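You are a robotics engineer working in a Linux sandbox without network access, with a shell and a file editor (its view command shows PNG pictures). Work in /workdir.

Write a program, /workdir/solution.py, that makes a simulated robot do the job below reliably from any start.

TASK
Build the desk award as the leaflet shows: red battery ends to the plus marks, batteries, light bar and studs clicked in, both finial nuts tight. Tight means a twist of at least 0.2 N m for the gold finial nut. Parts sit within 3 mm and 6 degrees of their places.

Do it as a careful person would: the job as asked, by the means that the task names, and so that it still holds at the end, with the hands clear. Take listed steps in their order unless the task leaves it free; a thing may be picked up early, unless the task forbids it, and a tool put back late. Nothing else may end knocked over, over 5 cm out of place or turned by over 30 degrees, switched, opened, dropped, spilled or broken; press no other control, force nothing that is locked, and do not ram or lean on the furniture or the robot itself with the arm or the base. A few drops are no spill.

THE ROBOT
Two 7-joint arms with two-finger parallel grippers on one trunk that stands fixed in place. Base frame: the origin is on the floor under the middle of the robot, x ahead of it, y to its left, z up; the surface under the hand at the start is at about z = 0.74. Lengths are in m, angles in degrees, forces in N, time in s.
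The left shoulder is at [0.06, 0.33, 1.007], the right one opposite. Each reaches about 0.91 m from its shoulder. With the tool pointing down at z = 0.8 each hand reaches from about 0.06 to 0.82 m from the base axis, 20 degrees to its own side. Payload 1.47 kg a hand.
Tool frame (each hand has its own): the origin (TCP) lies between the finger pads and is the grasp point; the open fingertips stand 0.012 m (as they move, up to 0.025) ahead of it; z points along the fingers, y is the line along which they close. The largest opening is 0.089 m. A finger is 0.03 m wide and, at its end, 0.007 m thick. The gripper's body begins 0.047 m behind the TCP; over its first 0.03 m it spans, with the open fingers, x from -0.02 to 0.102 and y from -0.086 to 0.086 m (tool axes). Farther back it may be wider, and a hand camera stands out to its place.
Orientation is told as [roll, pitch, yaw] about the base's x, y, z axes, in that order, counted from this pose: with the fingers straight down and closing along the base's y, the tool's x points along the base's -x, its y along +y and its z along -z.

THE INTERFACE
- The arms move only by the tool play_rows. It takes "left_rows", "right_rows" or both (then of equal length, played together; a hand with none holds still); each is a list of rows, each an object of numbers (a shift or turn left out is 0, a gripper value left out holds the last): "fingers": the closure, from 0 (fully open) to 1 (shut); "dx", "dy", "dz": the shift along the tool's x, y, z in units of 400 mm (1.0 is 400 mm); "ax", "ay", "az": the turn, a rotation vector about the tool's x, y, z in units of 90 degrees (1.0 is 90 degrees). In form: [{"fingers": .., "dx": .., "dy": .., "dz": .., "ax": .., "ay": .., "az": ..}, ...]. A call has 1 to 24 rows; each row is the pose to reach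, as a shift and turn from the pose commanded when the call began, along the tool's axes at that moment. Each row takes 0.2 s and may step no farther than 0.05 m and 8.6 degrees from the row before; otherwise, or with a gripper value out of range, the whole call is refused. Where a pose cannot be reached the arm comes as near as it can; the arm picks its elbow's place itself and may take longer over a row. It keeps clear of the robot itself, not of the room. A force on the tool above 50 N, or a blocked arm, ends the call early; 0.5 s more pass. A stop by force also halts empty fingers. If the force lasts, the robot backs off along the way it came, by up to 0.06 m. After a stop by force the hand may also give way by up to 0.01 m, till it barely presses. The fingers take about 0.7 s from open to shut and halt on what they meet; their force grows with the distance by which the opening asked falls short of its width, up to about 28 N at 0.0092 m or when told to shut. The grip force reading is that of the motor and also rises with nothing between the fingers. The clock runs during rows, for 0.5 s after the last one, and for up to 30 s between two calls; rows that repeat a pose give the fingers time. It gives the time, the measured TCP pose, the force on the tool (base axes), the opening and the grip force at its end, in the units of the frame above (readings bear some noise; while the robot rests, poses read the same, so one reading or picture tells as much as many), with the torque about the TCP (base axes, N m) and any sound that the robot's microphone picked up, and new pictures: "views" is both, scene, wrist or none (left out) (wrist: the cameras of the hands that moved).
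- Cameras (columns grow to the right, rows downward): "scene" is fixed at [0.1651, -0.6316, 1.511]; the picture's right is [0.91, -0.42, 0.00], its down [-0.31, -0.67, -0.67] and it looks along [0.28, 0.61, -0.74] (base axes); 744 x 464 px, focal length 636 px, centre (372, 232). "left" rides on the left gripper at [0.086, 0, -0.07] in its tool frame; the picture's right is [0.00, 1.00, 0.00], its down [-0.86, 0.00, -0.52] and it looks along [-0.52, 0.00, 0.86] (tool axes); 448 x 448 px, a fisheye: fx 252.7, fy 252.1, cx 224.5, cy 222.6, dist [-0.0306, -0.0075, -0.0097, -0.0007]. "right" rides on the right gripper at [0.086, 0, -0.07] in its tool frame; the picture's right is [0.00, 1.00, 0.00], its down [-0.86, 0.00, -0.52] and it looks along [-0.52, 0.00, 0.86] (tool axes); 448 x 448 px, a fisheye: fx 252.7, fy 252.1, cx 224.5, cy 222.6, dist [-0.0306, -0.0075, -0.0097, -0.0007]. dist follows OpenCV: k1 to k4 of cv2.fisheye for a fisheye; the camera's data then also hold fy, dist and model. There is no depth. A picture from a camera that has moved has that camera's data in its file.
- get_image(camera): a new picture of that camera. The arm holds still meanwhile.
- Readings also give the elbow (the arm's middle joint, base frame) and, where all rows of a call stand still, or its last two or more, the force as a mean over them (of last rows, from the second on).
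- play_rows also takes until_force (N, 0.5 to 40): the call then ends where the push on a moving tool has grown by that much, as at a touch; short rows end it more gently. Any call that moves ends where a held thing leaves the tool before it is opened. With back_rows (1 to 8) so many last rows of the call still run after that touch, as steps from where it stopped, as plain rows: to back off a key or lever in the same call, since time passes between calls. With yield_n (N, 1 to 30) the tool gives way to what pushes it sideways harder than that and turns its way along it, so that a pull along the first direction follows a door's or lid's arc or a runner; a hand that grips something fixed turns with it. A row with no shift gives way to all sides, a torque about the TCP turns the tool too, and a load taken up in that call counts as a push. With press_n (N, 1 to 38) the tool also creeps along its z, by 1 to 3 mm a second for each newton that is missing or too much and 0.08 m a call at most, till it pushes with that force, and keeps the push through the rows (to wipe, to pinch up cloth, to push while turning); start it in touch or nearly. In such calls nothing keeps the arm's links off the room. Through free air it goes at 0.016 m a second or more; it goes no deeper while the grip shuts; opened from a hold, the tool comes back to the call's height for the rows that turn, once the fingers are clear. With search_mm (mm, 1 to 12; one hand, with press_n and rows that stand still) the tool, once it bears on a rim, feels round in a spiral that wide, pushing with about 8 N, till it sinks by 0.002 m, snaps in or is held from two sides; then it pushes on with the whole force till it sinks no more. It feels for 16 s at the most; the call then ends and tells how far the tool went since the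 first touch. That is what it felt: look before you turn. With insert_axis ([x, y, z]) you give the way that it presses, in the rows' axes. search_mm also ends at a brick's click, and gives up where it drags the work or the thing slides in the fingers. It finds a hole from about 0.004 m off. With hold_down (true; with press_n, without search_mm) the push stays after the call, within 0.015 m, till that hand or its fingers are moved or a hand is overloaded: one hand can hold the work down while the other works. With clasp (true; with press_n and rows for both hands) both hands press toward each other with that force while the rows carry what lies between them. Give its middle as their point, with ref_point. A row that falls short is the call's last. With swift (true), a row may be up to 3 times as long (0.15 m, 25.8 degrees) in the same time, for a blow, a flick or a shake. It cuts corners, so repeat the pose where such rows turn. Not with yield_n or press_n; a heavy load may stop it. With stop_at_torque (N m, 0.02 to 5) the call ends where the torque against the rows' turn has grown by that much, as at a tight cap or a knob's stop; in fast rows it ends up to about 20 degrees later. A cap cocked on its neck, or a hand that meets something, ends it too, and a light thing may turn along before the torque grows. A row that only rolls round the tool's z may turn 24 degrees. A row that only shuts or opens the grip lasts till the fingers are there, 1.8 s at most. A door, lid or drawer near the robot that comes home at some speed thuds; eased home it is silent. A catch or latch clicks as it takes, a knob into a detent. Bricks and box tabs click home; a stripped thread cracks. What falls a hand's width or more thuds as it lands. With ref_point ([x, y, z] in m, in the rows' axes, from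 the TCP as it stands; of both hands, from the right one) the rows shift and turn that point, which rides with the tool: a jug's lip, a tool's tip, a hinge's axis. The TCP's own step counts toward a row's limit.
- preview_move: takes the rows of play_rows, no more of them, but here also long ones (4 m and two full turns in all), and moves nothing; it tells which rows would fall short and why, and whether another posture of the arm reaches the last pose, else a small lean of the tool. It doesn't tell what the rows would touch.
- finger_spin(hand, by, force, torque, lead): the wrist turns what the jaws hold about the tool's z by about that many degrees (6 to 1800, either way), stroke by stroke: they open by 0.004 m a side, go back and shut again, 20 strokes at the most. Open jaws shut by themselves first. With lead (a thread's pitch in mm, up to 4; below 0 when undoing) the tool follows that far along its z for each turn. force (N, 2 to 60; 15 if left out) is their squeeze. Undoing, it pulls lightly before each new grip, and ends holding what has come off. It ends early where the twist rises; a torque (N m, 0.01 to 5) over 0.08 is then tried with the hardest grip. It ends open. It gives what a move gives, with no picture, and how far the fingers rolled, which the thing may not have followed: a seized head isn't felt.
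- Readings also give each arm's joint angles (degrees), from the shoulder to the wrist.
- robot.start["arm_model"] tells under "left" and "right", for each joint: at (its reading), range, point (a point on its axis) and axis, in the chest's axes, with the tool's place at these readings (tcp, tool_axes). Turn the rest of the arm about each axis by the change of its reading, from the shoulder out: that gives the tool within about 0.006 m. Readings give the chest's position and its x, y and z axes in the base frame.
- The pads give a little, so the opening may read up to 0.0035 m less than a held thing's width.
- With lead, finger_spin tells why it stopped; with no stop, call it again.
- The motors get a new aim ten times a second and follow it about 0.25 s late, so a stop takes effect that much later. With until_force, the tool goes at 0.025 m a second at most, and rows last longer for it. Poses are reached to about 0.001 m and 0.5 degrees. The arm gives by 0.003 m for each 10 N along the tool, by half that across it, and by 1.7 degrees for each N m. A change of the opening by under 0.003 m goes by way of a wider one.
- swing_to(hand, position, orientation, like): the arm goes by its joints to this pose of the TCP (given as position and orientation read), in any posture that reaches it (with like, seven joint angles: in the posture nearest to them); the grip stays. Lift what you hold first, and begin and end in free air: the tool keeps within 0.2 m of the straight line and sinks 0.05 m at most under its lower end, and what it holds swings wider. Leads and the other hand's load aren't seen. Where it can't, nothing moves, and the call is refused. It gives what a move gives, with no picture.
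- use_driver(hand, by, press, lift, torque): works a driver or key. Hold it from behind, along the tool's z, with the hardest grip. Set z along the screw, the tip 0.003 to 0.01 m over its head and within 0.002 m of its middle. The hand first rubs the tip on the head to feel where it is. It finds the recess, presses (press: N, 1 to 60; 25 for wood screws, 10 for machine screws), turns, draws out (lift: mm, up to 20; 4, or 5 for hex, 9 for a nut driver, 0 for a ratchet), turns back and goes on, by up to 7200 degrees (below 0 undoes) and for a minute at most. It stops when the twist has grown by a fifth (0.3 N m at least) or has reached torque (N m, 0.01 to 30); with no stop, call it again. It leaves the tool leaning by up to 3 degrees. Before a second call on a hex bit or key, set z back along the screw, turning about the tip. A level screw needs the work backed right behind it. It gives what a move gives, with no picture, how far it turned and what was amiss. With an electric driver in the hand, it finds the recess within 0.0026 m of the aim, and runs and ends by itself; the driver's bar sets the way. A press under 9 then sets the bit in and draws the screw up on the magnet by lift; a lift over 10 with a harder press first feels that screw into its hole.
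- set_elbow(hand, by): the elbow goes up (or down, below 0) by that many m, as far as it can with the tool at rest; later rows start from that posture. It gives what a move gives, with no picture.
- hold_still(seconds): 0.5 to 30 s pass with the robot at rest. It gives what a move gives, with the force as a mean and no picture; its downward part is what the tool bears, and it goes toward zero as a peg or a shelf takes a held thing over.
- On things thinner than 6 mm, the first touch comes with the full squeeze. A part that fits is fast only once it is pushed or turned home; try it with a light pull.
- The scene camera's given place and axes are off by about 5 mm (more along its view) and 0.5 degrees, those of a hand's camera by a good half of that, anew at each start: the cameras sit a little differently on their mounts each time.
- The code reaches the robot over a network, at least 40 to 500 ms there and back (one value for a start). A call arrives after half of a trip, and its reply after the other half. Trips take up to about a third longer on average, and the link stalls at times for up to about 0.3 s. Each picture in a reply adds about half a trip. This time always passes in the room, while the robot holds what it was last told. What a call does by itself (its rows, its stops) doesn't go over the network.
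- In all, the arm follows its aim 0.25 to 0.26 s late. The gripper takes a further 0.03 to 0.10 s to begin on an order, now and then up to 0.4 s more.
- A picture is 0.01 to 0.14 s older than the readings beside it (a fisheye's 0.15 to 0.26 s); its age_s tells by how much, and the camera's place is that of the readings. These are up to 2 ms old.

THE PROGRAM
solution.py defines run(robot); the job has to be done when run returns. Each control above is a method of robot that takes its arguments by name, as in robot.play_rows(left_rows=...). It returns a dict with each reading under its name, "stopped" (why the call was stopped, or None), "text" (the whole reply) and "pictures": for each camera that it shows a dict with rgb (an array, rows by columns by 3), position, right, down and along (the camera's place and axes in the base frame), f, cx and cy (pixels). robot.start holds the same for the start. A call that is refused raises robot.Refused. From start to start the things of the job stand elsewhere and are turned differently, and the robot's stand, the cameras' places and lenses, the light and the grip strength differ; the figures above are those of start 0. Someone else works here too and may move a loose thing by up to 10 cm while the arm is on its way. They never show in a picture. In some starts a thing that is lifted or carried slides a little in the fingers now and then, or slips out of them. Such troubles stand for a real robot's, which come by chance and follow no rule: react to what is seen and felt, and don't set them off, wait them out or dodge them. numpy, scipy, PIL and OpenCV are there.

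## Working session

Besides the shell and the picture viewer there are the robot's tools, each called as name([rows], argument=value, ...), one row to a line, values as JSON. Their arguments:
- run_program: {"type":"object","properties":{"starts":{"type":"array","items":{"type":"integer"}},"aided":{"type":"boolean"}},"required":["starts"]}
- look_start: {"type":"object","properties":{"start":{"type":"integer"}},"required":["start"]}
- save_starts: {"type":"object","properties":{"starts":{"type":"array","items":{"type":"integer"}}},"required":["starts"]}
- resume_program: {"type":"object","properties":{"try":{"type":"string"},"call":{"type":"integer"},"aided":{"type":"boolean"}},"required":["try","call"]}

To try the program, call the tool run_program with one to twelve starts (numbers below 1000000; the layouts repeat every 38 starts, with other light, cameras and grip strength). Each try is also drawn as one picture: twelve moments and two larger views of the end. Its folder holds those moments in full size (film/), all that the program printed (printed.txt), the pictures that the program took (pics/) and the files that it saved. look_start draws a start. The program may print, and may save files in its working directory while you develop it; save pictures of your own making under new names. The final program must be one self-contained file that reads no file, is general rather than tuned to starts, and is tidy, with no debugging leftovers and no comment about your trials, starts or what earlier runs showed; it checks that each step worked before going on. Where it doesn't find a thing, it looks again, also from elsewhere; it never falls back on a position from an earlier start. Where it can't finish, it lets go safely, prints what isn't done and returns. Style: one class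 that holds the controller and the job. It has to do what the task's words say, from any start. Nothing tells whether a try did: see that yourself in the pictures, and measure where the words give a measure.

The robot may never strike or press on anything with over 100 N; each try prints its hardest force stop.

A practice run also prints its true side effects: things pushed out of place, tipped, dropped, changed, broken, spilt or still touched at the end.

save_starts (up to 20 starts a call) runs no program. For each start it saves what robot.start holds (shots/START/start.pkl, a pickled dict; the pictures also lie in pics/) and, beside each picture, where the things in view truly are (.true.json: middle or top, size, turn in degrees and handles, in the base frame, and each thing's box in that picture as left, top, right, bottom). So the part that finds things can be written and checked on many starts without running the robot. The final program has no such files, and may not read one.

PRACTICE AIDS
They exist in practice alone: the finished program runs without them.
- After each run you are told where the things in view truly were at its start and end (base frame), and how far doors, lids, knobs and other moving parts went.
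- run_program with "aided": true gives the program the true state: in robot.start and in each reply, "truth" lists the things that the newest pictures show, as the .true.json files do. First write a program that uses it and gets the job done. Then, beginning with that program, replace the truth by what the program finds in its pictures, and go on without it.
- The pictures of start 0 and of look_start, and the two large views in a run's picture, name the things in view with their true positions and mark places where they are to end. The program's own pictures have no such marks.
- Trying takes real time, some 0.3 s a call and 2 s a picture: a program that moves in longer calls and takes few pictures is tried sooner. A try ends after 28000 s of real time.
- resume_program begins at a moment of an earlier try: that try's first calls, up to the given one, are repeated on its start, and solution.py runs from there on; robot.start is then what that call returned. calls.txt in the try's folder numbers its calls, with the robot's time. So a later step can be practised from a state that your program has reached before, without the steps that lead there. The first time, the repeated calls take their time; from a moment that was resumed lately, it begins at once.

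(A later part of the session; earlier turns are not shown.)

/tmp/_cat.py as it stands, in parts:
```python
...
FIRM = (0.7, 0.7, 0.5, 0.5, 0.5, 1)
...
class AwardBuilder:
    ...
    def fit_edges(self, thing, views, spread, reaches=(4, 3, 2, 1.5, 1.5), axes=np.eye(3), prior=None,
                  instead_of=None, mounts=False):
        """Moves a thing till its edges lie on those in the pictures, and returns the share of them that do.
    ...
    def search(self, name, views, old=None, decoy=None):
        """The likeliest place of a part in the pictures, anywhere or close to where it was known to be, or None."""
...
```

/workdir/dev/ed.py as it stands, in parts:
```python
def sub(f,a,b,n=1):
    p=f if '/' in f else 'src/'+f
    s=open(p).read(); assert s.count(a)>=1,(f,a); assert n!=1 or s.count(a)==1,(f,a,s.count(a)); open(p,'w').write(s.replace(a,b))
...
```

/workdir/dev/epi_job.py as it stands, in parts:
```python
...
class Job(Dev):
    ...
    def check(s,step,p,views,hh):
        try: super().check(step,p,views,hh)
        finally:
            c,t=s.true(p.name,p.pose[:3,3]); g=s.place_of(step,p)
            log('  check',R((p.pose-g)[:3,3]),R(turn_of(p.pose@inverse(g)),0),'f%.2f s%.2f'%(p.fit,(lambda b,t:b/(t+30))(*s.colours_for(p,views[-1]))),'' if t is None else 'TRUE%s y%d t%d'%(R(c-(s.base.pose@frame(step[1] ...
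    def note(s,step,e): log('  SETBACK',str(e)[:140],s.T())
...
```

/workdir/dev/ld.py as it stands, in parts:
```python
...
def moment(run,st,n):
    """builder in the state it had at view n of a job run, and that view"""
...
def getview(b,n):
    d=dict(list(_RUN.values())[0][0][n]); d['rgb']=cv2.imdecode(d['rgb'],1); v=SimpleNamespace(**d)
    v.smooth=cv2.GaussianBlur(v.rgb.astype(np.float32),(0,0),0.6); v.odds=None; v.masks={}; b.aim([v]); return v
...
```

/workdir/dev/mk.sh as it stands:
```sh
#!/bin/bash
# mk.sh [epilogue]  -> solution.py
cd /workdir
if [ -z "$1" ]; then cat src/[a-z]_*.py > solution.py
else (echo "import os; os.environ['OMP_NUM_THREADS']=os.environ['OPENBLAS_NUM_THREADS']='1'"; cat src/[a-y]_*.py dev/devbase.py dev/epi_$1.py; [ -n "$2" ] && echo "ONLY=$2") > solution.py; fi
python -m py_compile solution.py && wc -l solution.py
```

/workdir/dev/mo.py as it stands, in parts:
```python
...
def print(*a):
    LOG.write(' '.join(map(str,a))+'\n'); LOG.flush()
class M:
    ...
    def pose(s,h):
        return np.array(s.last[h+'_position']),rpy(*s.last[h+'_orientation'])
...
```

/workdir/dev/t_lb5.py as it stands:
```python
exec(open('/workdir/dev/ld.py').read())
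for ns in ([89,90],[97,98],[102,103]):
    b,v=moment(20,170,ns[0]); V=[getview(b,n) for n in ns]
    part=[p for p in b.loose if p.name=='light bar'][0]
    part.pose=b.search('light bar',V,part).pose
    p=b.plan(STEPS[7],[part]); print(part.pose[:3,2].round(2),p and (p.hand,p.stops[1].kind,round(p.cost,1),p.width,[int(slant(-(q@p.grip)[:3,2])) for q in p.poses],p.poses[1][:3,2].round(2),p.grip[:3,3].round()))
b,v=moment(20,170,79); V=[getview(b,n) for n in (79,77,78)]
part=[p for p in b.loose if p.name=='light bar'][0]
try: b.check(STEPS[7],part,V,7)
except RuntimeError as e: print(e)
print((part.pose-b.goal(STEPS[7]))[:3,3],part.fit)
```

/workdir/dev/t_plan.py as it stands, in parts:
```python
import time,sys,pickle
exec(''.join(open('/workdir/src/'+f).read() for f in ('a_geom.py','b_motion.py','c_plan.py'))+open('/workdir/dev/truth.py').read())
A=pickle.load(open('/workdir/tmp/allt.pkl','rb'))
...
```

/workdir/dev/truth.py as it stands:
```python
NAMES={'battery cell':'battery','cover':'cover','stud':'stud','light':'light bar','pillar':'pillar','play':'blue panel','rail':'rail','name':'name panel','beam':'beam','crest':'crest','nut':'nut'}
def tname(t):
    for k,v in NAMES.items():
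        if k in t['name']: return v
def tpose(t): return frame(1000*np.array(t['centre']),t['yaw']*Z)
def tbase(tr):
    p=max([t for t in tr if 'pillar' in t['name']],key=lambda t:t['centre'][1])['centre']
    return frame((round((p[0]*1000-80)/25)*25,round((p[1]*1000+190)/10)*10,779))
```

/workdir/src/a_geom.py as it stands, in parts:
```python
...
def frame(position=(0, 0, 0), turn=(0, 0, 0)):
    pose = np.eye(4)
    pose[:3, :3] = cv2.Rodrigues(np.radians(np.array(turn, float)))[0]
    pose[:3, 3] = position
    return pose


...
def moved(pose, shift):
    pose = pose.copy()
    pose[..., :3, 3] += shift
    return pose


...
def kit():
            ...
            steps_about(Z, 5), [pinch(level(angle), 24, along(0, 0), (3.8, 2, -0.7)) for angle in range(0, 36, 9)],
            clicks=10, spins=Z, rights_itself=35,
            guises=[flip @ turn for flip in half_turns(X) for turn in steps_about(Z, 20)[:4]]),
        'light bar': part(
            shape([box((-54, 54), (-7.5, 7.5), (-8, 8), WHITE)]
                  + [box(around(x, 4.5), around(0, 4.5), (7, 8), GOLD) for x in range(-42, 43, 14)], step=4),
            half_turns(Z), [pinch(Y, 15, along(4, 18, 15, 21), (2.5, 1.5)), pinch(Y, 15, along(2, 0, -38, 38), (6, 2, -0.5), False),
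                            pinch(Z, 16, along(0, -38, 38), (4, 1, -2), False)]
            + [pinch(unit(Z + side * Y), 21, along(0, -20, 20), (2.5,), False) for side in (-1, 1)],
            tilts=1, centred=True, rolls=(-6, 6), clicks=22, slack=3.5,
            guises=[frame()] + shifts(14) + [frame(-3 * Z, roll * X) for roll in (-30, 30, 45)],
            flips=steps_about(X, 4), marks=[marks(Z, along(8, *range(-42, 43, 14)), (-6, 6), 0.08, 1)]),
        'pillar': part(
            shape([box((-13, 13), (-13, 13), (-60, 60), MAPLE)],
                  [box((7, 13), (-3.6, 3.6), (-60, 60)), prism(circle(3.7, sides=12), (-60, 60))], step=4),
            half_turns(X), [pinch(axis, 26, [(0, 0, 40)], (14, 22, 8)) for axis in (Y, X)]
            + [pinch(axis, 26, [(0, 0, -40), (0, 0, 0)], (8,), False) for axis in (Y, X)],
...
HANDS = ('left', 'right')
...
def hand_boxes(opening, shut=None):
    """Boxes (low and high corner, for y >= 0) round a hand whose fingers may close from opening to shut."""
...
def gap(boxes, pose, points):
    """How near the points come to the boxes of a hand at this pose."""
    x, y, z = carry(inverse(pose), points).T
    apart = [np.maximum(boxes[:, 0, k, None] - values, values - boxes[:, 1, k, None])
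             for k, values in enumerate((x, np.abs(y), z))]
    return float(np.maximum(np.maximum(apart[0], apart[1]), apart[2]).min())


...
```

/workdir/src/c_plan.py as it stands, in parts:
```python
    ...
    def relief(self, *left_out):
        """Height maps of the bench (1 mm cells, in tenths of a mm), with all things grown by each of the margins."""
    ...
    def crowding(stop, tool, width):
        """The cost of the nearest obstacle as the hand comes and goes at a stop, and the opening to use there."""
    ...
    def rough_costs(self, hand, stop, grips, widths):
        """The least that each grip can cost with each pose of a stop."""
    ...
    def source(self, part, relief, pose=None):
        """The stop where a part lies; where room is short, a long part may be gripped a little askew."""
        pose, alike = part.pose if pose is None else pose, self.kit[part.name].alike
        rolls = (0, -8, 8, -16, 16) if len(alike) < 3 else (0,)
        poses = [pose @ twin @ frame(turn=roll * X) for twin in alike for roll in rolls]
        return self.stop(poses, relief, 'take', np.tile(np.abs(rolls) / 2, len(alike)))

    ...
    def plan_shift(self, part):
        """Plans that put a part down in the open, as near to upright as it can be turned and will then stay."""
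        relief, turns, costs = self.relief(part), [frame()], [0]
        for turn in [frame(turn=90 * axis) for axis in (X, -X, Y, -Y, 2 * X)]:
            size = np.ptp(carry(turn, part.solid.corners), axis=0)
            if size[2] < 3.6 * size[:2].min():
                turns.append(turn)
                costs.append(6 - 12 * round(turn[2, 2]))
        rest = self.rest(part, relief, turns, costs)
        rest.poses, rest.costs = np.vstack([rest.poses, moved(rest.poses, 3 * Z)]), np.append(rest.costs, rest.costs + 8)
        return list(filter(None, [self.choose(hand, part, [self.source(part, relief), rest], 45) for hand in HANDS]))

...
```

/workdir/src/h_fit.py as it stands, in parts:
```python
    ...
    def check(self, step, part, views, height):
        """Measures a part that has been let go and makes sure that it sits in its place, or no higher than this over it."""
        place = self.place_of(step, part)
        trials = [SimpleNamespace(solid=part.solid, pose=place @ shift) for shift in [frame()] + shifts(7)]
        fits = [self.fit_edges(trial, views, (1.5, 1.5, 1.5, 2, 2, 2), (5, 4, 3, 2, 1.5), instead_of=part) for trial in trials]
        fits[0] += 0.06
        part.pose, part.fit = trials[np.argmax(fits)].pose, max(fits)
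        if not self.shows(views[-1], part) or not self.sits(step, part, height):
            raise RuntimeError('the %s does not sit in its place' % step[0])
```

```bash
cd /workdir && python - <<'E'
exec(open('/workdir/dev/ed.py').read())
sub('h_fit.py',"fits[0] += 0.06","fits[0] += 0.15")
sub('h_fit.py',"part.pose, part.fit = trials[np.argmax(fits)].pose, max(fits)","part.pose = trials[np.argmax(fits)].pose")
sub('c_plan.py',"""relief, turns, costs = self.relief(part), [frame()], [0]""","""relief, turns, costs = self.relief(part), [frame(), moved(part.pose, -part.pose[:3, 3])], [0, 20]""")
sub('dev/epi_job.py',"'f%.2f s%.2f'%(p.fit,","'f%.2f s%.2f'%(s.fit_edges(SimpleNamespace(solid=p.solid,pose=p.pose),views,FIRM,(1.5,),instead_of=p),")
E
sed -i 's/,part.fit)$/)/' dev/t_lb5.py; python dev/t_lb5.py; for s in 163 164 174; do echo == $s; grep -B7 -A4 "SETBACK" runs/020_start$s/log.txt | grep -v "name panel\|out of reach\|reach short\|falls short" | head -44 | cut -c1-175; done
```

```text
[-0.71 -0.    0.71] None
[-1. -0.  0.] ('right', 'offer', np.float64(11.6), np.int64(16), [0, 45], array([0.  , 0.71, 0.71]), array([-49.,  21.,   0.]))
[-0.87 -0.    0.5 ] ('right', 'offer', np.float64(17.3), np.int64(16), [22, 45], array([0.  , 0.71, 0.71]), array([-45., -27.,   0.]))
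the light bar does not sit in its place
[ 0.70825475 -8.6513518   3.28878577]
== 163
   >> 217  6 (right hand): the force on the tool changed by as much as was asked snap
  sink [0.4,0.3,1.2] F [0.0,-1.0,1.0] c217
  press 10  [1.2,0.8,1.2] F [-5.0,-1.0,11.0] M [0.02,-0.01] c218
  check [0.1,0.7,0.2] [-1.0,-1.0,-0.0] f0.94 s0.88 TRUE[0.5,1.2,0.5] y-18 t0 v71
STEP light bar 0 t556 c222 v71 cpu52
  re light bar d[-0.1,0.1,-0.0] y-4 t0 s0.42 f0.79  v73
  plan right relay 7.6 [551.0,-211.0,757.0] > [432.0,-350.0,757.0] lean [11.0,8.0] head [-5.0,0.0] grip [12.0,0.0,26.0] [22, 24]
  SETBACK the light bar is not between the fingers t573 c228 v74
  re light bar d[30.1,-3.6,-0.0] y176 t0 s0.36 f0.80  v76
  re light bar d[-0.1,0.5,-0.0] y176 t0 s0.52 f0.76  v78
  plan right relay 8.8 [581.0,-215.0,757.0] > [334.0,0.0,757.0] lean [11.0,8.0] head [-4.0,90.0] grip [21.0,0.0,26.0] [27, 24]
  held w16.1 [0.0,0.0,0.1] t603 c239 v79
== 164
  press 14  [448.5,78.2,801.2] F [-5.0,4.0,14.0] M [0.12,0.13] c61
  check [-0.2,0.6,0.9] [-1.0,-0.0,-0.0] f0.75 s0.89 TRUE[0.8,1.1,0.5] y-91 t2 v25
STEP battery 57 t221 c64 v25 cpu40
  re battery d[-0.7,0.6,-3.2] y179 t0 s0.82 f0.63 err[-1.1,-0.1,0.0] ty179,0 v27
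  re battery d[-0.5,-0.2,0.0] y-161 t0 s0.87 f0.82 err[-1.1,-0.9,0.0] ty-162,0 v29
  plan right relay 2.9 [482.0,-62.0,756.0] > [488.0,-98.0,756.0] lean [12.0,0.0] head [18.0,30.0] grip [14.0,0.0,23.0] [26, 23]
  held w14.0 [-0.2,0.0,-0.4] t250 c74 v30
  SETBACK the battery has slipped out t253 c75 v31
   >> 76 stopped in row 1 (right hand): the held thing left the tool
  over [476.0,-104.0,805.0] ['battery'] t258 c78 v31
  found battery [495.0,-109.0,756.0] y-150 t0 s0.90 f0.88
  re battery d[0.1,-0.2,-0.0] y-150 t0 s0.86 f0.85 err[-0.2,-1.4,0.0] ty-150,80 v36
--
  press 10 {'search_mm': 3} [0.7,-1.5,1.1] F [0.0,0.0,-0.0] M [0.04,-0.01] c98
  sink [0.7,-1.5,1.0] F [-0.0,0.0,0.0] c99
  press 12  [0.8,-1.3,0.6] F [-5.0,-6.0,12.0] M [0.12,0.09] c100
  check [0.5,-1.0,1.6] [-0.0,0.0,1.0] f0.77 s0.86 TRUE[0.8,-0.9,0.5] y-90 t69 v41
STEP battery -57 t321 c104 v41 cpu46
  re battery d[0.1,-2.0,0.0] y179 t0 s0.80 f0.73 err[-1.0,-2.0,0.0] ty179,0 v43
  plan right relay 1.8 [283.0,-299.0,747.0] > [404.0,-336.0,747.0] lean [15.0,15.0] head [89.0,-0.0] grip [0.0,2.0,20.0] [68, 59]
  SETBACK the battery is not between the fingers t338 c111 v44
  re battery d[0.2,1.0,1.9] y177 t41 s0.94 f0.85 err[-0.8,-1.0,1.9] ty179,0 v46
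  plan right relay 3.3 [283.0,-298.0,749.0] > [348.0,-56.0,756.0] lean [7.0,0.0] head [-92.0,90.0] grip [0.0,0.0,21.0] [68, 59]
  held w50.4 [0.5,0.0,0.7] t369 c126 v47
  gauge [-0.6,-0.6,-0.0] err[0.2,-0.2,-1.7] ty0,7 v47
--
  plan left offer 23.6 [242.0,356.0,746.0] > [420.0,0.0,1000.0] lean [12.0,46.0] head [77.0,177.0] grip [44.0,-25.0,0.0] [39, 30]
  plan left offer 25.1 [242.0,356.0,746.0] > [420.0,0.0,1000.0] lean [12.0,46.0] head [77.0,177.0] grip [44.0,-25.0,0.0] [39, 30]
  plan left offer 26.6 [242.0,357.0,747.0] > [420.0,0.0,1000.0] lean [12.0,46.0] head [77.0,177.0] grip [44.0,-25.0,0.0] [39, 30]
  plan left offer 28.2 [242.0,356.0,747.0] > [420.0,0.0,1000.0] lean [12.0,46.0] head [77.0,177.0] grip [44.0,-25.0,0.0] [39, 30]
  plan left offer 29.6 [242.0,356.0,746.0] > [420.0,0.0,1000.0] lean [12.0,46.0] head [77.0,177.0] grip [44.0,-25.0,0.0] [39, 30]
  plan left relay 23.4 [242.0,356.0,746.0] > [348.0,266.0,752.0] lean [13.0,8.0] head [77.0,-0.0] grip [44.0,-25.0,0.0] [39, 30]
  plan left relay 24.9 [242.0,356.0,746.0] > [348.0,266.0,752.0] lean [13.0,8.0] head [77.0,-0.0] grip [44.0,-25.0,0.0] [39, 30]
  plan left relay 26.4 [242.0,356.0,747.0] > [348.0,266.0,752.0] lean [12.0,8.0] head [77.0,-0.0] grip [44.0,-25.0,0.0] [39, 30]
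  plan left relay 27.9 [242.0,356.0,746.0] > [348.0,266.0,752.0] lean [12.0,8.0] head [77.0,-0.0] grip [44.0,-25.0,0.0] [39, 30]
  plan left relay 29.4 [242.0,356.0,746.0] > [348.0,266.0,752.0] lean [12.0,8.0] head [77.0,-0.0] grip [44.0,-25.0,0.0] [39, 30]
  plan left relay 30.9 [242.0,357.0,747.0] > [348.0,266.0,752.0] lean [13.0,8.0] head [77.0,-0.0] grip [44.0,-25.0,0.0] [39, 30]
  plan left relay 32.4 [242.0,356.0,746.0] > [348.0,266.0,752.0] lean [12.0,8.0] head [77.0,-0.0] grip [44.0,-25.0,0.0] [39, 30]
END 12 t1193 c533 v146 cpu85
== 174
  re pillar d[-0.2,-0.7,0.0] y90 t0 s0.95 f0.72 err[0.2,-1.2,0.0] ty90,0 v36
  plan right relay 0.0 [605.0,-281.0,809.0] > [460.0,-308.0,809.0] lean [0.0,0.0] head [1.0,-0.0] grip [0.0,0.0,51.0] [44, 35]
  held w26.3 [0.0,0.0,0.0] t281 c111 v37
  gauge [-0.1,-0.1,0.2] err[0.3,0.4,-0.4] ty89,1 v37
  sink [-0.1,-0.3,0.3] F [0.0,0.0,0.0] c115
  re battery d[0.9,-0.5,0.0] y-79 t0 s0.91 f0.80 err[1.6,-1.0,0.0] ty-79,0 v40
  plan right fit 3.8 [556.0,-271.0,756.0] > [499.0,-78.0,770.0] lean [8.0,14.0] head [101.0,91.0] grip [3.0,0.0,22.0] [32, 19]
  SETBACK the battery is not between the fingers t305 c123 v41
  re battery d[28.4,-19.0,15.8] y78 t84 s-0.94 f0.07 err[-35.0,34.0,15.8] ty-59,88 v43
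  found battery [619.0,-325.0,756.0] y-58 t0 s0.73 f0.59
  re battery d[-0.6,0.3,0.0] y-59 t0 s0.90 f0.80 err[-0.7,-0.3,0.0] ty-59,88 v45
  plan right fit 4.8 [618.0,-324.0,756.0] > [499.0,-78.0,770.0] lean [8.0,10.0] head [-59.0,-90.0] grip [-3.0,0.0,21.0] [32, 23]
```

```bash
cd /workdir && cat > dev/t_lb6.py <<'E'
exec(open('/workdir/dev/ld.py').read())
ns=[89,90]
b,v=moment(20,170,ns[0]); V=[getview(b,n) for n in ns]
part=[p for p in b.loose if p.name=='light bar'][0]
part.pose=b.search('light bar',V,part).pose
relief=b.relief(part); G=b.grips[part.name]; src=b.source(part,relief)
for h in HANDS:
    c=b.rough_costs(h,src,G.poses,G.widths); c0=c.min(1); print(h,{int(w):int(np.isfinite(c0[G.widths==w]).sum()) for w in set(G.widths)})
    ok=0
    for g in np.argsort(c0+G.costs)[:400]:
        if not np.isfinite(c0[g]): break
        r=[b.crowding(src,src.poses[s]@G.poses[g],G.widths[g]) for s in np.flatnonzero(np.isfinite(c[g]))]
        if min(x[0] for x in r)<99:
            ok+=1
            if ok<4: print(G.widths[g],G.poses[g,:3,3].round(),min(r,key=lambda x:x[0]),round(gap(hand_boxes(G.widths[g]+2),G.poses[g],part.solid.cloud),1))
    print('ok',ok)
E
python dev/t_lb6.py
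```

```text
left {16: 0, 21: 57, 15: 0}
ok 0
right {16: 0, 21: 59, 15: 0}
ok 0
```

```bash
cd /workdir && sed -i 's/21, along(0, -20, 20), (2.5,), False)/21, along(0, -20, 20), (2.5, 1.2), False)/' src/a_geom.py && python dev/t_lb6.py && python dev/t_lb5.py | head -1
```

```text
left {16: 0, 21: 135, 15: 0}
21 [-20. -17.  17.] (3.7, 33) 0.5
21 [20. 17. 17.] (3.7, 33) 0.5
21 [-27. -17.  17.] (3.7, 33) 0.5
ok 20
right {16: 0, 21: 137, 15: 0}
21 [-20.  17.  17.] (3.7, 33) 0.5
21 [ 20. -17.  17.] (3.7, 33) 0.5
21 [-27.  17.  17.] (3.7, 33) 0.5
ok 20
[-0.71 -0.    0.71] ('right', 'rest', np.float64(28.8), np.int64(21), [7, 0], array([-0.  ,  0.71,  0.71]), array([-20.,  17.,  17.]))
```

```bash
cd /workdir && cat dev/rep.sh; for n in blue rail name; do echo "== $n"; for d in runs/020_start*; do awk -v n="$n" '/^STEP/{on=index($0,"STEP " n)==1} on' $d/log.txt | awk '/plan .* fit/{on=1;c=0;p=0} on&&/^  sink/{c++; last=$2} on&&/^  press/{p++} END{if(on) printf "%d/%d ",c,p}'; done; echo; done; echo; grep -c search_mm runs/020_start*/log.txt | tr '\n' ' '
```

```text
#!/bin/bash
# rep.sh run : one-screen report
cd /workdir
for d in $(ls -d runs/$1_start* | sort -t t -k3 -n); do s=${d##*start}; echo "== $s (L$((s%38))) $(tail -1 $d/log.txt | cut -c1-80) | $(grep -v Setback $d/printed.txt | tail -1 | cut -c1-110)"
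awk '/^STEP/{st=$2" "$3} /SETBACK|pop|thud|crack|MISSING|reach.*\(row|relay/{n++; if(n<='${2:-6}') print "   ["st"]" substr($0,1,130)} END{if(n>'${2:-6}') print "   ... "n" in all"}' $d/log.txt; done
== blue
2/0 2/0 2/1 3/1 2/0 2/0 4/3 4/2 3/1 2/0 
== rail
2/0 2/0 2/0 4/2 2/1 2/0 3/1 2/0 2/1 2/0 
== name
2/0 2/0 2/0 2/0 2/0 2/0 2/0 2/0 3/1 

runs/020_start155/log.txt:5 runs/020_start158/log.txt:1 runs/020_start159/log.txt:8 runs/020_start162/log.txt:0 runs/020_start163/log.txt:4 runs/020_start164/log.txt:4 runs/020_start170/log.txt:5 runs/020_start171/log.txt:4 runs/020_start174/log.txt:2 runs/020_start175/log.txt:2 runs/020_start182/log.txt:3 runs/020_start189/log.txt:5 
```

```bash
cd /workdir && dev/mk.sh job
```

```text
1876 solution.py
```

run_program(starts=[200,202,208,190,198,203,205,206,207,210,214,215], aided=true)

```text
start 200: the program ran to its end; ended at 1511 s after 529 calls; force stops 0; side effects: none; picture: runs/022_start200/film.png
truly, at the start (base frame, m): maple battery cover middle [0.27, 0.23, 0.76], turned -90.0 degrees; grooved maple pillar middle [0.505, -0.21, 0.809], turned -90.0 degrees; grooved maple pillar middle [0.505, -0.28, 0.809], turned 90.0 degrees; blue play panel middle [0.499, 0.23, 0.784], turned -90.0 degrees; walnut middle rail middle [0.391, 0.208, 0.755], turned 86.0 degrees; gold name panel middle [0.578, 0.202, 0.759], turned 67.0 degrees; walnut top beam middle [0.303, -0.02, 0.756], turned -90.0 degrees; gold star crest middle [0.45, -0.35, 0.78], turned -90.0 degrees; green battery cell middle [0.202, -0.324, 0.747], turned 103.0 degrees; green battery cell middle [0.233, -0.258, 0.756], turned -143.0 degrees; green battery cell middle [0.384, -0.429, 0.747], turned -145.0 degrees; blue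 star stud middle [0.36, -0.361, 0.754], turned -30.0 degrees; blue star stud middle [0.343, -0.176, 0.754], turned -19.0 degrees; blue star stud middle [0.376, -0.25, 0.754], turned 91.0 degrees; gold finial nut middle [0.2, -0.186, 0.758], turned 131.0 degrees; gold finial nut middle [0.504, -0.45, 0.754], turned -33.0 degrees
truly, at the end (base frame, m): maple battery cover middle [0.399, -0.021, 0.785], turned -90.0 degrees; grooved maple pillar middle [0.456, 0.054, 0.834], turned -90.0 degrees; grooved maple pillar middle [0.456, -0.096, 0.834], turned 90.0 degrees; blue play panel middle [0.455, -0.021, 0.824], turned -90.0 degrees; walnut middle rail middle [0.456, -0.021, 0.866], turned 90.0 degrees; gold name panel middle [0.455, -0.021, 0.882], turned -90.0 degrees; walnut top beam middle [0.456, -0.021, 0.901], turned -90.0 degrees; gold star crest middle [0.455, -0.021, 0.929], turned 90.0 degrees; blue star stud middle [0.399, -0.021, 0.797], turned -18.0 degrees; blue star stud middle [0.399, -0.071, 0.797], turned 54.0 degrees; blue star stud middle [0.399, 0.029, 0.797], turned -162.0 degrees; gold finial nut middle [0.456, -0.095, 0.922], turned 174.0 degrees; gold finial nut middle [0.456, 0.055, 0.922], turned -11.0 degrees; white light bar middle [0.456, -0.02, 0.781], turned -90.0 degrees
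The award is built.

start 202: the program ran to its end; ended at 1362 s after 529 calls; force stops 0; side effects: none; picture: runs/022_start202/film.png
truly, at the start (base frame, m): maple battery cover middle [0.32, 0.33, 0.76], turned -90.0 degrees; grooved maple pillar middle [0.555, -0.11, 0.809], turned -90.0 degrees; grooved maple pillar middle [0.555, -0.18, 0.809], turned 90.0 degrees; blue play panel middle [0.549, 0.33, 0.784], turned -90.0 degrees; walnut middle rail middle [0.416, 0.288, 0.755], turned 109.0 degrees; gold name panel middle [0.244, 0.356, 0.746], turned -101.0 degrees; walnut top beam middle [0.353, 0.08, 0.756], turned -90.0 degrees; gold star crest middle [0.5, -0.25, 0.78], turned -90.0 degrees; green battery cell middle [0.339, -0.043, 0.756], turned -3.0 degrees; green battery cell middle [0.483, -0.061, 0.756], turned -162.0 degrees; green battery cell middle [0.284, -0.297, 0.747], turned 179.0 degrees; blue star stud middle [0.272, -0.001, 0.754], turned 26.0 degrees; blue star stud middle [0.338, -0.119, 0.754], turned 94.0 degrees; blue star stud middle [0.465, -0.285, 0.754], turned 2.0 degrees; gold finial nut middle [0.333, -0.346, 0.754], turned 105.0 degrees; gold finial nut middle [0.462, -0.221, 0.763], turned 26.0 degrees
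truly, at the end (base frame, m): maple battery cover middle [0.448, 0.079, 0.785], turned -90.0 degrees; grooved maple pillar middle [0.506, 0.154, 0.834], turned -90.0 degrees; grooved maple pillar middle [0.506, 0.004, 0.834], turned 90.0 degrees; blue play panel middle [0.505, 0.079, 0.824], turned -90.0 degrees; walnut middle rail middle [0.505, 0.079, 0.866], turned 90.0 degrees; walnut top beam middle [0.506, 0.079, 0.901], turned -90.0 degrees; white light bar middle [0.506, 0.08, 0.781], turned -90.0 degrees
The award is built.

start 208: the program ran to its end; ended at 5514 s after 2066 calls; force stops 1, the hardest at 50 N; side effects: none; picture: runs/022_start208/film.png
truly, at the start (base frame, m): maple battery cover middle [0.27, 0.23, 0.76], turned -90.0 degrees; grooved maple pillar middle [0.505, -0.21, 0.809], turned -90.0 degrees; grooved maple pillar middle [0.505, -0.28, 0.809], turned 90.0 degrees; blue play panel middle [0.499, 0.23, 0.784], turned -90.0 degrees; walnut middle rail middle [0.583, 0.248, 0.755], turned 27.0 degrees; gold name panel middle [0.358, 0.215, 0.759], turned 106.0 degrees; walnut top beam middle [0.318, -0.018, 0.756], turned 79.0 degrees; gold star crest middle [0.45, -0.35, 0.78], turned -90.0 degrees; green battery cell middle [0.28, -0.169, 0.756], turned 28.0 degrees; green battery cell middle [0.496, -0.379, 0.756], turned -4.0 degrees; green battery cell middle [0.279, -0.392, 0.755], turned -105.0 degrees; blue star stud middle [0.199, -0.153, 0.745], turned 105.0 degrees; blue star stud middle [0.199, -0.218, 0.745], turned 153.0 degrees; blue star stud middle [0.403, -0.264, 0.754], turned -120.0 degrees; gold finial nut middle [0.452, -0.213, 0.763], turned -36.0 degrees; gold finial nut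 middle [0.358, -0.379, 0.763], turned -20.0 degrees
truly, at the end (base frame, m): maple battery cover middle [0.4, -0.02, 0.785], turned -90.0 degrees; grooved maple pillar middle [0.505, -0.21, 0.809], turned -90.0 degrees; grooved maple pillar middle [0.505, -0.28, 0.809], turned 90.0 degrees; blue play panel middle [0.499, 0.23, 0.784], turned -90.0 degrees; walnut middle rail middle [0.583, 0.248, 0.755], turned 27.0 degrees; gold name panel middle [0.373, 0.218, 0.752], turned 105.0 degrees; walnut top beam middle [0.318, -0.018, 0.756], turned 79.0 degrees; gold star crest middle [0.45, -0.35, 0.78], turned -90.0 degrees; blue star stud middle [0.4, 0.03, 0.797], turned 133.0 degrees; blue star stud middle [0.4, -0.02, 0.797], turned -18.0 degrees; gold finial nut middle [0.452, -0.213, 0.763], turned -36.0 degrees; gold finial nut middle [0.358, -0.379, 0.763], turned -20.0 degrees; white light bar middle [0.298, -0.29, 0.757], turned 164.0 degrees
Stopped: no way is seen to take the stud. Not done: stud, light bar, pillar, pillar, blue panel, rail, name panel, beam, crest, nut, nut.

start 190: the program ran to its end; ended at 1493 s after 508 calls; force stops 0; side effects: none; picture: runs/022_start190/film.png
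truly, at the start (base frame, m): maple battery cover middle [0.293, 0.403, 0.76], turned 89.0 degrees; grooved maple pillar middle [0.555, -0.06, 0.809], turned -90.0 degrees; grooved maple pillar middle [0.555, -0.13, 0.809], turned 90.0 degrees; blue play panel middle [0.549, 0.38, 0.784], turned -90.0 degrees; walnut middle rail middle [0.399, 0.365, 0.755], turned -134.0 degrees; gold name panel middle [0.48, 0.38, 0.759], turned -90.0 degrees; walnut top beam middle [0.353, 0.13, 0.756], turned -90.0 degrees; gold star crest middle [0.5, -0.2, 0.78], turned -90.0 degrees; green battery cell middle [0.255, -0.166, 0.747], turned -84.0 degrees; green battery cell middle [0.423, -0.056, 0.756], turned 24.0 degrees; green battery cell middle [0.426, -0.287, 0.747], turned 161.0 degrees; blue star stud middle [0.301, -0.226, 0.754], turned -127.0 degrees; blue star stud middle [0.534, -0.019, 0.754], turned -111.0 degrees; blue star stud middle [0.522, -0.297, 0.745], turned 18.0 degrees; gold finial nut middle [0.321, -0.289, 0.754], turned -167.0 degrees; gold finial nut middle [0.48, -0.048, 0.763], turned -118.0 degrees
truly, at the end (base frame, m): maple battery cover middle [0.448, 0.13, 0.785], turned -90.0 degrees; grooved maple pillar middle [0.506, 0.205, 0.834], turned -91.0 degrees; grooved maple pillar middle [0.506, 0.055, 0.834], turned 90.0 degrees; blue play panel middle [0.505, 0.13, 0.824], turned -90.0 degrees; walnut middle rail middle [0.505, 0.13, 0.866], turned 90.0 degrees; walnut top beam middle [0.505, 0.129, 0.901], turned -90.0 degrees; gold star crest middle [0.505, 0.129, 0.929], turned -90.0 degrees; blue star stud middle [0.449, 0.18, 0.797], turned -91.0 degrees; blue star stud middle [0.448, 0.08, 0.797], turned -90.0 degrees;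 blue star stud middle [0.448, 0.13, 0.797], turned 127.0 degrees; gold finial nut middle [0.506, 0.055, 0.922], turned -150.0 degrees; gold finial nut middle [0.506, 0.205, 0.922], turned -108.0 degrees; white light bar middle [0.506, 0.13, 0.781], turned 90.0 degrees
The award is built.

start 198: the program ran to its end; ended at 1396 s after 443 calls; force stops 0; side effects: none; picture: runs/022_start198/film.png
truly, at the start (base frame, m): maple battery cover middle [0.282, 0.119, 0.76], turned 83.0 degrees; grooved maple pillar middle [0.555, -0.16, 0.809], turned -90.0 degrees; grooved maple pillar middle [0.555, -0.23, 0.809], turned 90.0 degrees; blue play panel middle [0.549, 0.28, 0.784], turned -90.0 degrees; walnut middle rail middle [0.611, 0.283, 0.755], turned 75.0 degrees; gold name panel middle [0.626, 0.173, 0.759], turned -12.0 degrees; walnut top beam middle [0.353, 0.03, 0.756], turned -90.0 degrees; gold star crest middle [0.5, -0.3, 0.78], turned -90.0 degrees; green battery cell middle [0.471, -0.413, 0.747], turned -84.0 degrees; green battery cell middle [0.389, -0.382, 0.747], turned -8.0 degrees; green battery cell middle [0.45, -0.318, 0.756], turned 18.0 degrees; blue star stud middle [0.291, -0.162, 0.754], turned -65.0 degrees; blue star stud middle [0.406, -0.244, 0.754], turned 30.0 degrees; blue star stud middle [0.541, -0.305, 0.754], turned 32.0 degrees; gold finial nut middle [0.517, -0.39, 0.754], turned 23.0 degrees; gold finial nut middle [0.353, -0.162, 0.763], turned 17.0 degrees
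truly, at the end (base frame, m): maple battery cover middle [0.449, 0.029, 0.785], turned 90.0 degrees; grooved maple pillar middle [0.506, 0.105, 0.834], turned -90.0 degrees; grooved maple pillar middle [0.507, -0.045, 0.834], turned 90.0 degrees; blue play panel middle [0.506, 0.031, 0.824], turned -90.0 degrees; walnut middle rail middle [0.506, 0.03, 0.866], turned -90.0 degrees; gold name panel middle [0.507, 0.03, 0.882], turned -90.0 degrees; walnut top beam middle [0.507, 0.031, 0.901], turned -90.0 degrees; gold star crest middle [0.506, 0.031, 0.929], turned -90.0 degrees; blue star stud middle [0.449, -0.021, 0.797], turned -18.0 degrees; blue star stud middle [0.449, 0.029, 0.797], turned 56.0 degrees; blue star stud middle [0.449, 0.079, 0.797], turned -18.0 degrees; gold finial nut middle [0.507, 0.105, 0.922], turned 52.0 degrees; gold finial nut middle [0.507, -0.045, 0.922], turned -17.0 degrees; white light bar middle [0.507, 0.03, 0.781], turned 90.0 degrees
The award is built.

start 203: the program ran to its end; ended at 1350 s after 469 calls; force stops 0; side effects: none; picture: runs/022_start203/film.png
truly, at the start (base frame, m): maple battery cover middle [0.42, 0.28, 0.76], turned -90.0 degrees; grooved maple pillar middle [0.655, -0.16, 0.809], turned -90.0 degrees; grooved maple pillar middle [0.655, -0.23, 0.809], turned 90.0 degrees; blue play panel middle [0.649, 0.28, 0.784], turned -90.0 degrees; walnut middle rail middle [0.547, 0.286, 0.755], turned -96.0 degrees; gold name panel middle [0.471, 0.326, 0.759], turned 93.0 degrees; walnut top beam middle [0.474, -0.024, 0.756], turned 89.0 degrees; gold star crest middle [0.6, -0.3, 0.78], turned -90.0 degrees; green battery cell middle [0.435, -0.413, 0.747], turned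 105.0 degrees; green battery cell middle [0.398, -0.287, 0.756], turned 9.0 degrees; green battery cell middle [0.668, -0.397, 0.747], turned 0.0 degrees; blue star stud middle [0.566, -0.329, 0.754], turned -138.0 degrees; blue star stud middle [0.568, -0.183, 0.754], turned 135.0 degrees; blue star stud middle [0.65, -0.277, 0.754], turned -102.0 degrees; gold finial nut middle [0.352, 0.049, 0.758], turned -24.0 degrees; gold finial nut middle [0.419, -0.099, 0.763], turned -160.0 degrees
truly, at the end (base frame, m): maple battery cover middle [0.549, 0.031, 0.785], turned -90.0 degrees; grooved maple pillar middle [0.607, 0.106, 0.834], turned -90.0 degrees; grooved maple pillar middle [0.606, -0.044, 0.834], turned 90.0 degrees; blue play panel middle [0.606, 0.031, 0.824], turned -90.0 degrees; walnut middle rail middle [0.606, 0.03, 0.866], turned -90.0 degrees; walnut top beam middle [0.606, 0.03, 0.901], turned 90.0 degrees; gold star crest middle [0.606, 0.03, 0.929], turned -90.0 degrees; blue star stud middle [0.55, 0.081, 0.797], turned -92.0 degrees; blue star stud middle [0.549, 0.031, 0.797], turned 126.0 degrees; blue star stud middle [0.549, -0.019, 0.797], turned 125.0 degrees; gold finial nut middle [0.606, -0.044, 0.922], turned 5.0 degrees; gold finial nut middle [0.607, 0.106, 0.922], turned -143.0 degrees; white light bar middle [0.606, 0.031, 0.781], turned -90.0 degrees
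The award is built.

start 205: the program ran to its end; ended at 1354 s after 520 calls; force stops 0; side effects: none; picture: runs/022_start205/film.png
truly, at the start (base frame, m): maple battery cover middle [0.26, 0.416, 0.757], turned 89.0 degrees; grooved maple pillar middle [0.505, -0.11, 0.809], turned -90.0 degrees; grooved maple pillar middle [0.505, -0.18, 0.809], turned 90.0 degrees; blue play panel middle [0.499, 0.33, 0.784], turned -90.0 degrees; walnut middle rail middle [0.321, 0.267, 0.755], turned -168.0 degrees; gold name panel middle [0.567, 0.385, 0.759], turned 109.0 degrees; walnut top beam middle [0.303, 0.08, 0.756], turned -90.0 degrees; gold star crest middle [0.45, -0.25, 0.78], turned -90.0 degrees; green battery cell middle [0.319, -0.111, 0.756], turned 24.0 degrees; green battery cell middle [0.249, 0.036, 0.756], turned 17.0 degrees; green battery cell middle [0.394, -0.143, 0.756], turned 88.0 degrees; blue star stud middle [0.295, -0.186, 0.754], turned 5.0 degrees; blue star stud middle [0.283, -0.297, 0.751], turned 1.0 degrees; blue star stud middle [0.328, -0.057, 0.754], turned 15.0 degrees; gold finial nut middle [0.227, -0.044, 0.763], turned 124.0 degrees; gold finial nut middle [0.224, -0.195, 0.763], turned -94.0 degrees
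truly, at the end (base frame, m): maple battery cover middle [0.399, 0.08, 0.785], turned -90.0 degrees; grooved maple pillar middle [0.456, 0.156, 0.834], turned -89.0 degrees; grooved maple pillar middle [0.457, 0.005, 0.834], turned 89.0 degrees; blue play panel middle [0.456, 0.08, 0.824], turned -90.0 degrees; walnut middle rail middle [0.456, 0.081, 0.866], turned 90.0 degrees; walnut top beam middle [0.456, 0.08, 0.901], turned -90.0 degrees; gold star crest middle [0.456, 0.08, 0.929], turned -90.0 degrees; blue star stud middle [0.399, 0.08, 0.797], turned 54.0 degrees; blue star stud middle [0.399, 0.03, 0.797], turned 63.0 degrees; blue star stud middle [0.399, 0.13, 0.797], turned -17.0 degrees; gold finial nut middle [0.456, 0.155, 0.922], turned 157.0 degrees; gold finial nut middle [0.457, 0.005, 0.922], turned -111.0 degrees; white light bar middle [0.456, 0.08, 0.781], turned 90.0 degrees
The award is built.

start 206: the program ran to its end; ended at 1388 s after 485 calls; force stops 0; side effects: none; picture: runs/022_start206/film.png
truly, at the start (base frame, m): maple battery cover middle [0.37, 0.18, 0.76], turned -90.0 degrees; grooved maple pillar middle [0.605, -0.26, 0.809], turned -90.0 degrees; grooved maple pillar middle [0.605, -0.33, 0.809], turned 90.0 degrees; blue play panel middle [0.599, 0.18, 0.784], turned -90.0 degrees; walnut middle rail middle [0.483, 0.206, 0.755], turned 92.0 degrees; gold name panel middle [0.682, 0.212, 0.759], turned 127.0 degrees; walnut top beam middle [0.403, -0.07, 0.756], turned -90.0 degrees; gold star crest middle [0.55, -0.4, 0.78], turned -90.0 degrees; green battery cell middle [0.346, -0.348, 0.756], turned -56.0 degrees; green battery cell middle [0.327, -0.243, 0.756], turned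 77.0 degrees; green battery cell middle [0.348, -0.174, 0.756], turned 2.0 degrees; blue star stud middle [0.378, -0.21, 0.754], turned -2.0 degrees; blue star stud middle [0.35, -0.419, 0.754], turned 71.0 degrees; blue star stud middle [0.45, -0.331, 0.754], turned -58.0 degrees; gold finial nut middle [0.429, -0.258, 0.763], turned -148.0 degrees; gold finial nut middle [0.567, -0.527, 0.754], turned 132.0 degrees
truly, at the end (base frame, m): maple battery cover middle [0.5, -0.069, 0.785], turned -90.0 degrees; grooved maple pillar middle [0.557, 0.006, 0.834], turned -89.0 degrees; grooved maple pillar middle [0.557, -0.145, 0.834], turned 90.0 degrees; blue play panel middle [0.557, -0.07, 0.824], turned -90.0 degrees; walnut middle rail middle [0.557, -0.07, 0.866], turned 90.0 degrees; gold name panel middle [0.557, -0.07, 0.882], turned 90.0 degrees; walnut top beam middle [0.557, -0.069, 0.901], turned -90.0 degrees; blue star stud middle [0.5, -0.119, 0.797], turned -19.0 degrees; blue star stud middle [0.5, -0.069, 0.797], turned 126.0 degrees; blue star stud middle [0.5, -0.019, 0.797], turned -18.0 degrees; gold finial nut middle [0.557, -0.145, 0.922], turned 126.0 degrees; white light bar middle [0.557, -0.07, 0.781], turned -90.0 degrees
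The award is built.

start 207: the program ran to its end; ended at 1452 s after 561 calls; force stops 0; side effects: none; picture: runs/022_start207/film.png
truly, at the start (base frame, m): maple battery cover middle [0.32, 0.23, 0.76], turned -90.0 degrees; grooved maple pillar middle [0.555, -0.21, 0.809], turned -90.0 degrees; grooved maple pillar middle [0.555, -0.28, 0.809], turned 90.0 degrees; blue play panel middle [0.549, 0.23, 0.784], turned -90.0 degrees; walnut middle rail middle [0.51, 0.201, 0.755], turned -88.0 degrees; gold name panel middle [0.638, 0.21, 0.759], turned -112.0 degrees; walnut top beam middle [0.353, -0.02, 0.756], turned -90.0 degrees; gold star crest middle [0.5, -0.35, 0.78], turned -90.0 degrees; green battery cell middle [0.291, -0.326, 0.756], turned 155.0 degrees; green battery cell middle [0.571, -0.405, 0.752], turned -73.0 degrees; green battery cell middle [0.433, -0.245, 0.756], turned -118.0 degrees; blue star stud middle [0.429, -0.381, 0.754], turned -166.0 degrees; blue star stud middle [0.376, -0.369, 0.754], turned 19.0 degrees; blue star stud middle [0.502, -0.26, 0.754], turned -45.0 degrees; gold finial nut middle [0.549, -0.332, 0.763], turned 34.0 degrees; gold finial nut middle [0.41, -0.465, 0.754], turned -53.0 degrees
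truly, at the end (base frame, m): maple battery cover middle [0.45, -0.02, 0.785], turned -90.0 degrees; grooved maple pillar middle [0.506, 0.055, 0.834], turned -89.0 degrees; grooved maple pillar middle [0.507, -0.095, 0.834], turned 90.0 degrees; blue play panel middle [0.506, -0.021, 0.824], turned -90.0 degrees; walnut middle rail middle [0.507, -0.02, 0.866], turned -90.0 degrees; walnut top beam middle [0.506, -0.021, 0.901], turned -90.0 degrees; gold star crest middle [0.506, -0.021, 0.929], turned 90.0 degrees; blue star stud middle [0.45, 0.03, 0.797], turned -93.0 degrees; blue star stud middle [0.45, -0.02, 0.797], turned 54.0 degrees; blue star stud middle [0.45, -0.07, 0.797], turned -90.0 degrees; gold finial nut middle [0.506, -0.095, 0.922], turned 83.0 degrees; gold finial nut middle [0.506, 0.055, 0.922], turned -4.0 degrees; white light bar middle [0.506, -0.02, 0.781], turned -90.0 degrees
The award is built.

start 210: the program ran to its end; ended at 1217 s after 440 calls; force stops 0; side effects: none; picture: runs/022_start210/film.png
truly, at the start (base frame, m): maple battery cover middle [0.32, 0.28, 0.76], turned -90.0 degrees; grooved maple pillar middle [0.555, -0.16, 0.809], turned -90.0 degrees; grooved maple pillar middle [0.555, -0.23, 0.809], turned 90.0 degrees; blue play panel middle [0.549, 0.28, 0.784], turned -90.0 degrees; walnut middle rail middle [0.615, 0.27, 0.755], turned 69.0 degrees; gold name panel middle [0.52, 0.177, 0.759], turned -174.0 degrees; walnut top beam middle [0.353, 0.03, 0.756], turned -90.0 degrees; gold star crest middle [0.5, -0.3, 0.78], turned -90.0 degrees; green battery cell middle [0.347, -0.369, 0.747], turned 51.0 degrees; green battery cell middle [0.275, -0.093, 0.756], turned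 -153.0 degrees; green battery cell middle [0.259, -0.346, 0.747], turned 152.0 degrees; blue star stud middle [0.614, -0.382, 0.745], turned -61.0 degrees; blue star stud middle [0.37, -0.241, 0.754], turned 93.0 degrees; blue star stud middle [0.41, -0.113, 0.754], turned 164.0 degrees; gold finial nut middle [0.297, -0.219, 0.763], turned 75.0 degrees; gold finial nut middle [0.403, -0.321, 0.763], turned 21.0 degrees
truly, at the end (base frame, m): maple battery cover middle [0.449, 0.03, 0.785], turned -90.0 degrees; grooved maple pillar middle [0.505, 0.105, 0.834], turned -90.0 degrees; grooved maple pillar middle [0.506, -0.045, 0.834], turned 90.0 degrees; blue play panel middle [0.505, 0.03, 0.824], turned -89.0 degrees; walnut middle rail middle [0.505, 0.03, 0.866], turned -90.0 degrees; gold name panel middle [0.505, 0.03, 0.882], turned 90.0 degrees; walnut top beam middle [0.506, 0.029, 0.901], turned -90.0 degrees; blue star stud middle [0.449, 0.08, 0.797], turned 55.0 degrees; blue star stud middle [0.449, 0.03, 0.797], turned 53.0 degrees; blue star stud middle [0.449, -0.02, 0.797], turned -163.0 degrees; gold finial nut middle [0.506, -0.045, 0.922], turned 54.0 degrees; white light bar middle [0.506, 0.03, 0.781], turned 90.0 degrees
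The award is built.

start 214: the program ran to its end; ended at 1227 s after 447 calls; force stops 0; side effects: none; picture: runs/022_start214/film.png
truly, at the start (base frame, m): maple battery cover middle [0.422, 0.326, 0.757], turned -112.0 degrees; grooved maple pillar middle [0.655, -0.21, 0.809], turned -90.0 degrees; grooved maple pillar middle [0.655, -0.28, 0.809], turned 90.0 degrees; blue play panel middle [0.649, 0.23, 0.784], turned -90.0 degrees; walnut middle rail middle [0.469, 0.155, 0.755], turned 178.0 degrees; gold name panel middle [0.669, 0.0, 0.759], turned 84.0 degrees; walnut top beam middle [0.453, -0.02, 0.756], turned -90.0 degrees; gold star crest middle [0.6, -0.35, 0.78], turned -90.0 degrees; green battery cell middle [0.458, -0.268, 0.756], turned 47.0 degrees; green battery cell middle [0.465, -0.381, 0.756], turned -156.0 degrees; green battery cell middle [0.656, -0.38, 0.756], turned 41.0 degrees; blue star stud middle [0.489, -0.477, 0.745], turned 176.0 degrees; blue star stud middle [0.545, -0.167, 0.754], turned -58.0 degrees; blue star stud middle [0.358, -0.278, 0.751], turned 148.0 degrees; gold finial nut middle [0.541, -0.227, 0.763], turned 176.0 degrees; gold finial nut middle [0.528, -0.333, 0.763], turned 110.0 degrees
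truly, at the end (base frame, m): maple battery cover middle [0.55, -0.02, 0.785], turned 90.0 degrees; grooved maple pillar middle [0.607, 0.056, 0.834], turned -90.0 degrees; grooved maple pillar middle [0.607, -0.095, 0.834], turned 90.0 degrees; blue play panel middle [0.606, -0.02, 0.824], turned -90.0 degrees; walnut middle rail middle [0.607, -0.02, 0.866], turned 90.0 degrees; walnut top beam middle [0.607, -0.019, 0.901], turned -90.0 degrees; gold star crest middle [0.607, -0.019, 0.929], turned 89.0 degrees; blue star stud middle [0.55, -0.02, 0.797], turned -162.0 degrees; blue star stud middle [0.55, 0.03, 0.797], turned -90.0 degrees; blue star stud middle [0.55, -0.07, 0.797], turned -89.0 degrees; gold finial nut middle [0.607, -0.095, 0.922], turned -165.0 degrees; gold finial nut middle [0.606, 0.055, 0.922], turned 133.0 degrees; white light bar middle [0.607, -0.02, 0.781], turned -90.0 degrees
The award is built.

start 215: the program ran to its end; ended at 1459 s after 470 calls; force stops 0; side effects: none; picture: runs/022_start215/film.png
truly, at the start (base frame, m): maple battery cover middle [0.42, 0.28, 0.76], turned -90.0 degrees; grooved maple pillar middle [0.655, -0.16, 0.809], turned -90.0 degrees; grooved maple pillar middle [0.655, -0.23, 0.809], turned 90.0 degrees; blue play panel middle [0.649, 0.28, 0.784], turned -90.0 degrees; walnut middle rail middle [0.525, 0.311, 0.755], turned 69.0 degrees; gold name panel middle [0.751, 0.237, 0.759], turned -178.0 degrees; walnut top beam middle [0.453, 0.03, 0.756], turned -90.0 degrees; gold star crest middle [0.6, -0.3, 0.78], turned -90.0 degrees; green battery cell middle [0.484, -0.337, 0.756], turned -59.0 degrees; green battery cell middle [0.564, -0.114, 0.756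], turned -1.0 degrees; green battery cell middle [0.531, -0.242, 0.756], turned -86.0 degrees; blue star stud middle [0.564, -0.333, 0.754], turned -164.0 degrees; blue star stud middle [0.612, -0.193, 0.754], turned -154.0 degrees; blue star stud middle [0.369, -0.349, 0.75], turned 110.0 degrees; gold finial nut middle [0.433, -0.16, 0.763], turned -136.0 degrees; gold finial nut middle [0.401, -0.212, 0.763], turned 116.0 degrees
truly, at the end (base frame, m): maple battery cover middle [0.55, 0.03, 0.785], turned -90.0 degrees; grooved maple pillar middle [0.606, 0.104, 0.834], turned -90.0 degrees; grooved maple pillar middle [0.606, -0.046, 0.834], turned 90.0 degrees; blue play panel middle [0.606, 0.029, 0.824], turned -90.0 degrees; walnut middle rail middle [0.606, 0.029, 0.866], turned -90.0 degrees; walnut top beam middle [0.606, 0.029, 0.901], turned -90.0 degrees; gold star crest middle [0.606, 0.029, 0.929], turned -90.0 degrees; gold finial nut middle [0.606, -0.045, 0.922], turned 155.0 degrees; gold finial nut middle [0.606, 0.105, 0.922], turned 180.0 degrees; white light bar middle [0.606, 0.03, 0.781], turned -90.0 degrees
The award is built.
```

```bash
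cd /workdir; dev/rep.sh 022 9 | grep -v "relay"
```

```text
== 190 (L0) END 17 t1493 c508 v153 cpu79 | The award is built.
   [battery -57]  SETBACK the battery does not sit in its place t444 c169 v46
   [stud -50]  SETBACK the stud is not between the fingers t605 c240 v72
== 198 (L8) END 17 t1395 c443 v141 cpu70 | The award is built.
== 200 (L10) END 17 t1510 c529 v157 cpu77 | The award is built.
   [stud 0]  MISSING ['stud']
== 202 (L12) END 17 t1361 c529 v158 cpu80 | The award is built.
== 203 (L13) END 17 t1349 c469 v145 cpu71 | The award is built.
   [stud -50]  SETBACK the stud is not between the fingers t412 c175 v61
   [beam 0]  MISSING ['beam']
== 205 (L15) END 17 t1353 c520 v149 cpu76 | The award is built.
   [battery 57]   >> 88 stopped in row 12 (right hand): the held thing left the tool thud
   [battery 57]  SETBACK stopped in row 12 (right hand): the held thing left the tool; the commanded pose is now the measured one t226 c88 v28
== 206 (L16) END 17 t1388 c485 v147 cpu72 | The award is built.
   [rail 0]   >> 330 w 5 (left hand): the force on the tool changed by as much as was asked pop
== 207 (L17) END 17 t1451 c561 v153 cpu73 | The award is built.
   [rail 0]  MISSING ['rail']
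== 208 (L18) END 6 t5513 c2066 v995 cpu455 | Stopped: no way is seen to take the stud. Not done: stud, light bar, pillar, pillar, blue panel, rail, name pa
   [battery 0]  SETBACK stopped in row 7 (right hand): the held thing left the tool; the commanded pose is now the measured one t157 c47 v19
   [cover 0]  SETBACK stopped in row 10 (left hand): the held thing left the tool; the commanded pose is now the measured one t377 c160 v48
   [cover 0]  MISSING ['cover']
   [cover 0]  MISSING ['cover']
   [cover 0]  SETBACK the fingers have not closed on the cover t486 c202 v64
   [cover 0]  SETBACK the fingers have not closed on the cover t526 c219 v69
   [cover 0]  MISSING ['cover', 'name panel']
   [cover 0]  MISSING ['name panel']
   [cover 0]  MISSING ['name panel']
   ... 240 in all
== 210 (L20) END 17 t1217 c440 v141 cpu70 | The award is built.
== 214 (L24) END 17 t1226 c447 v148 cpu69 | The award is built.
   [battery -57]  SETBACK the battery is not between the fingers t232 c89 v33
== 215 (L25) END 17 t1459 c470 v142 cpu71 | The award is built.
```

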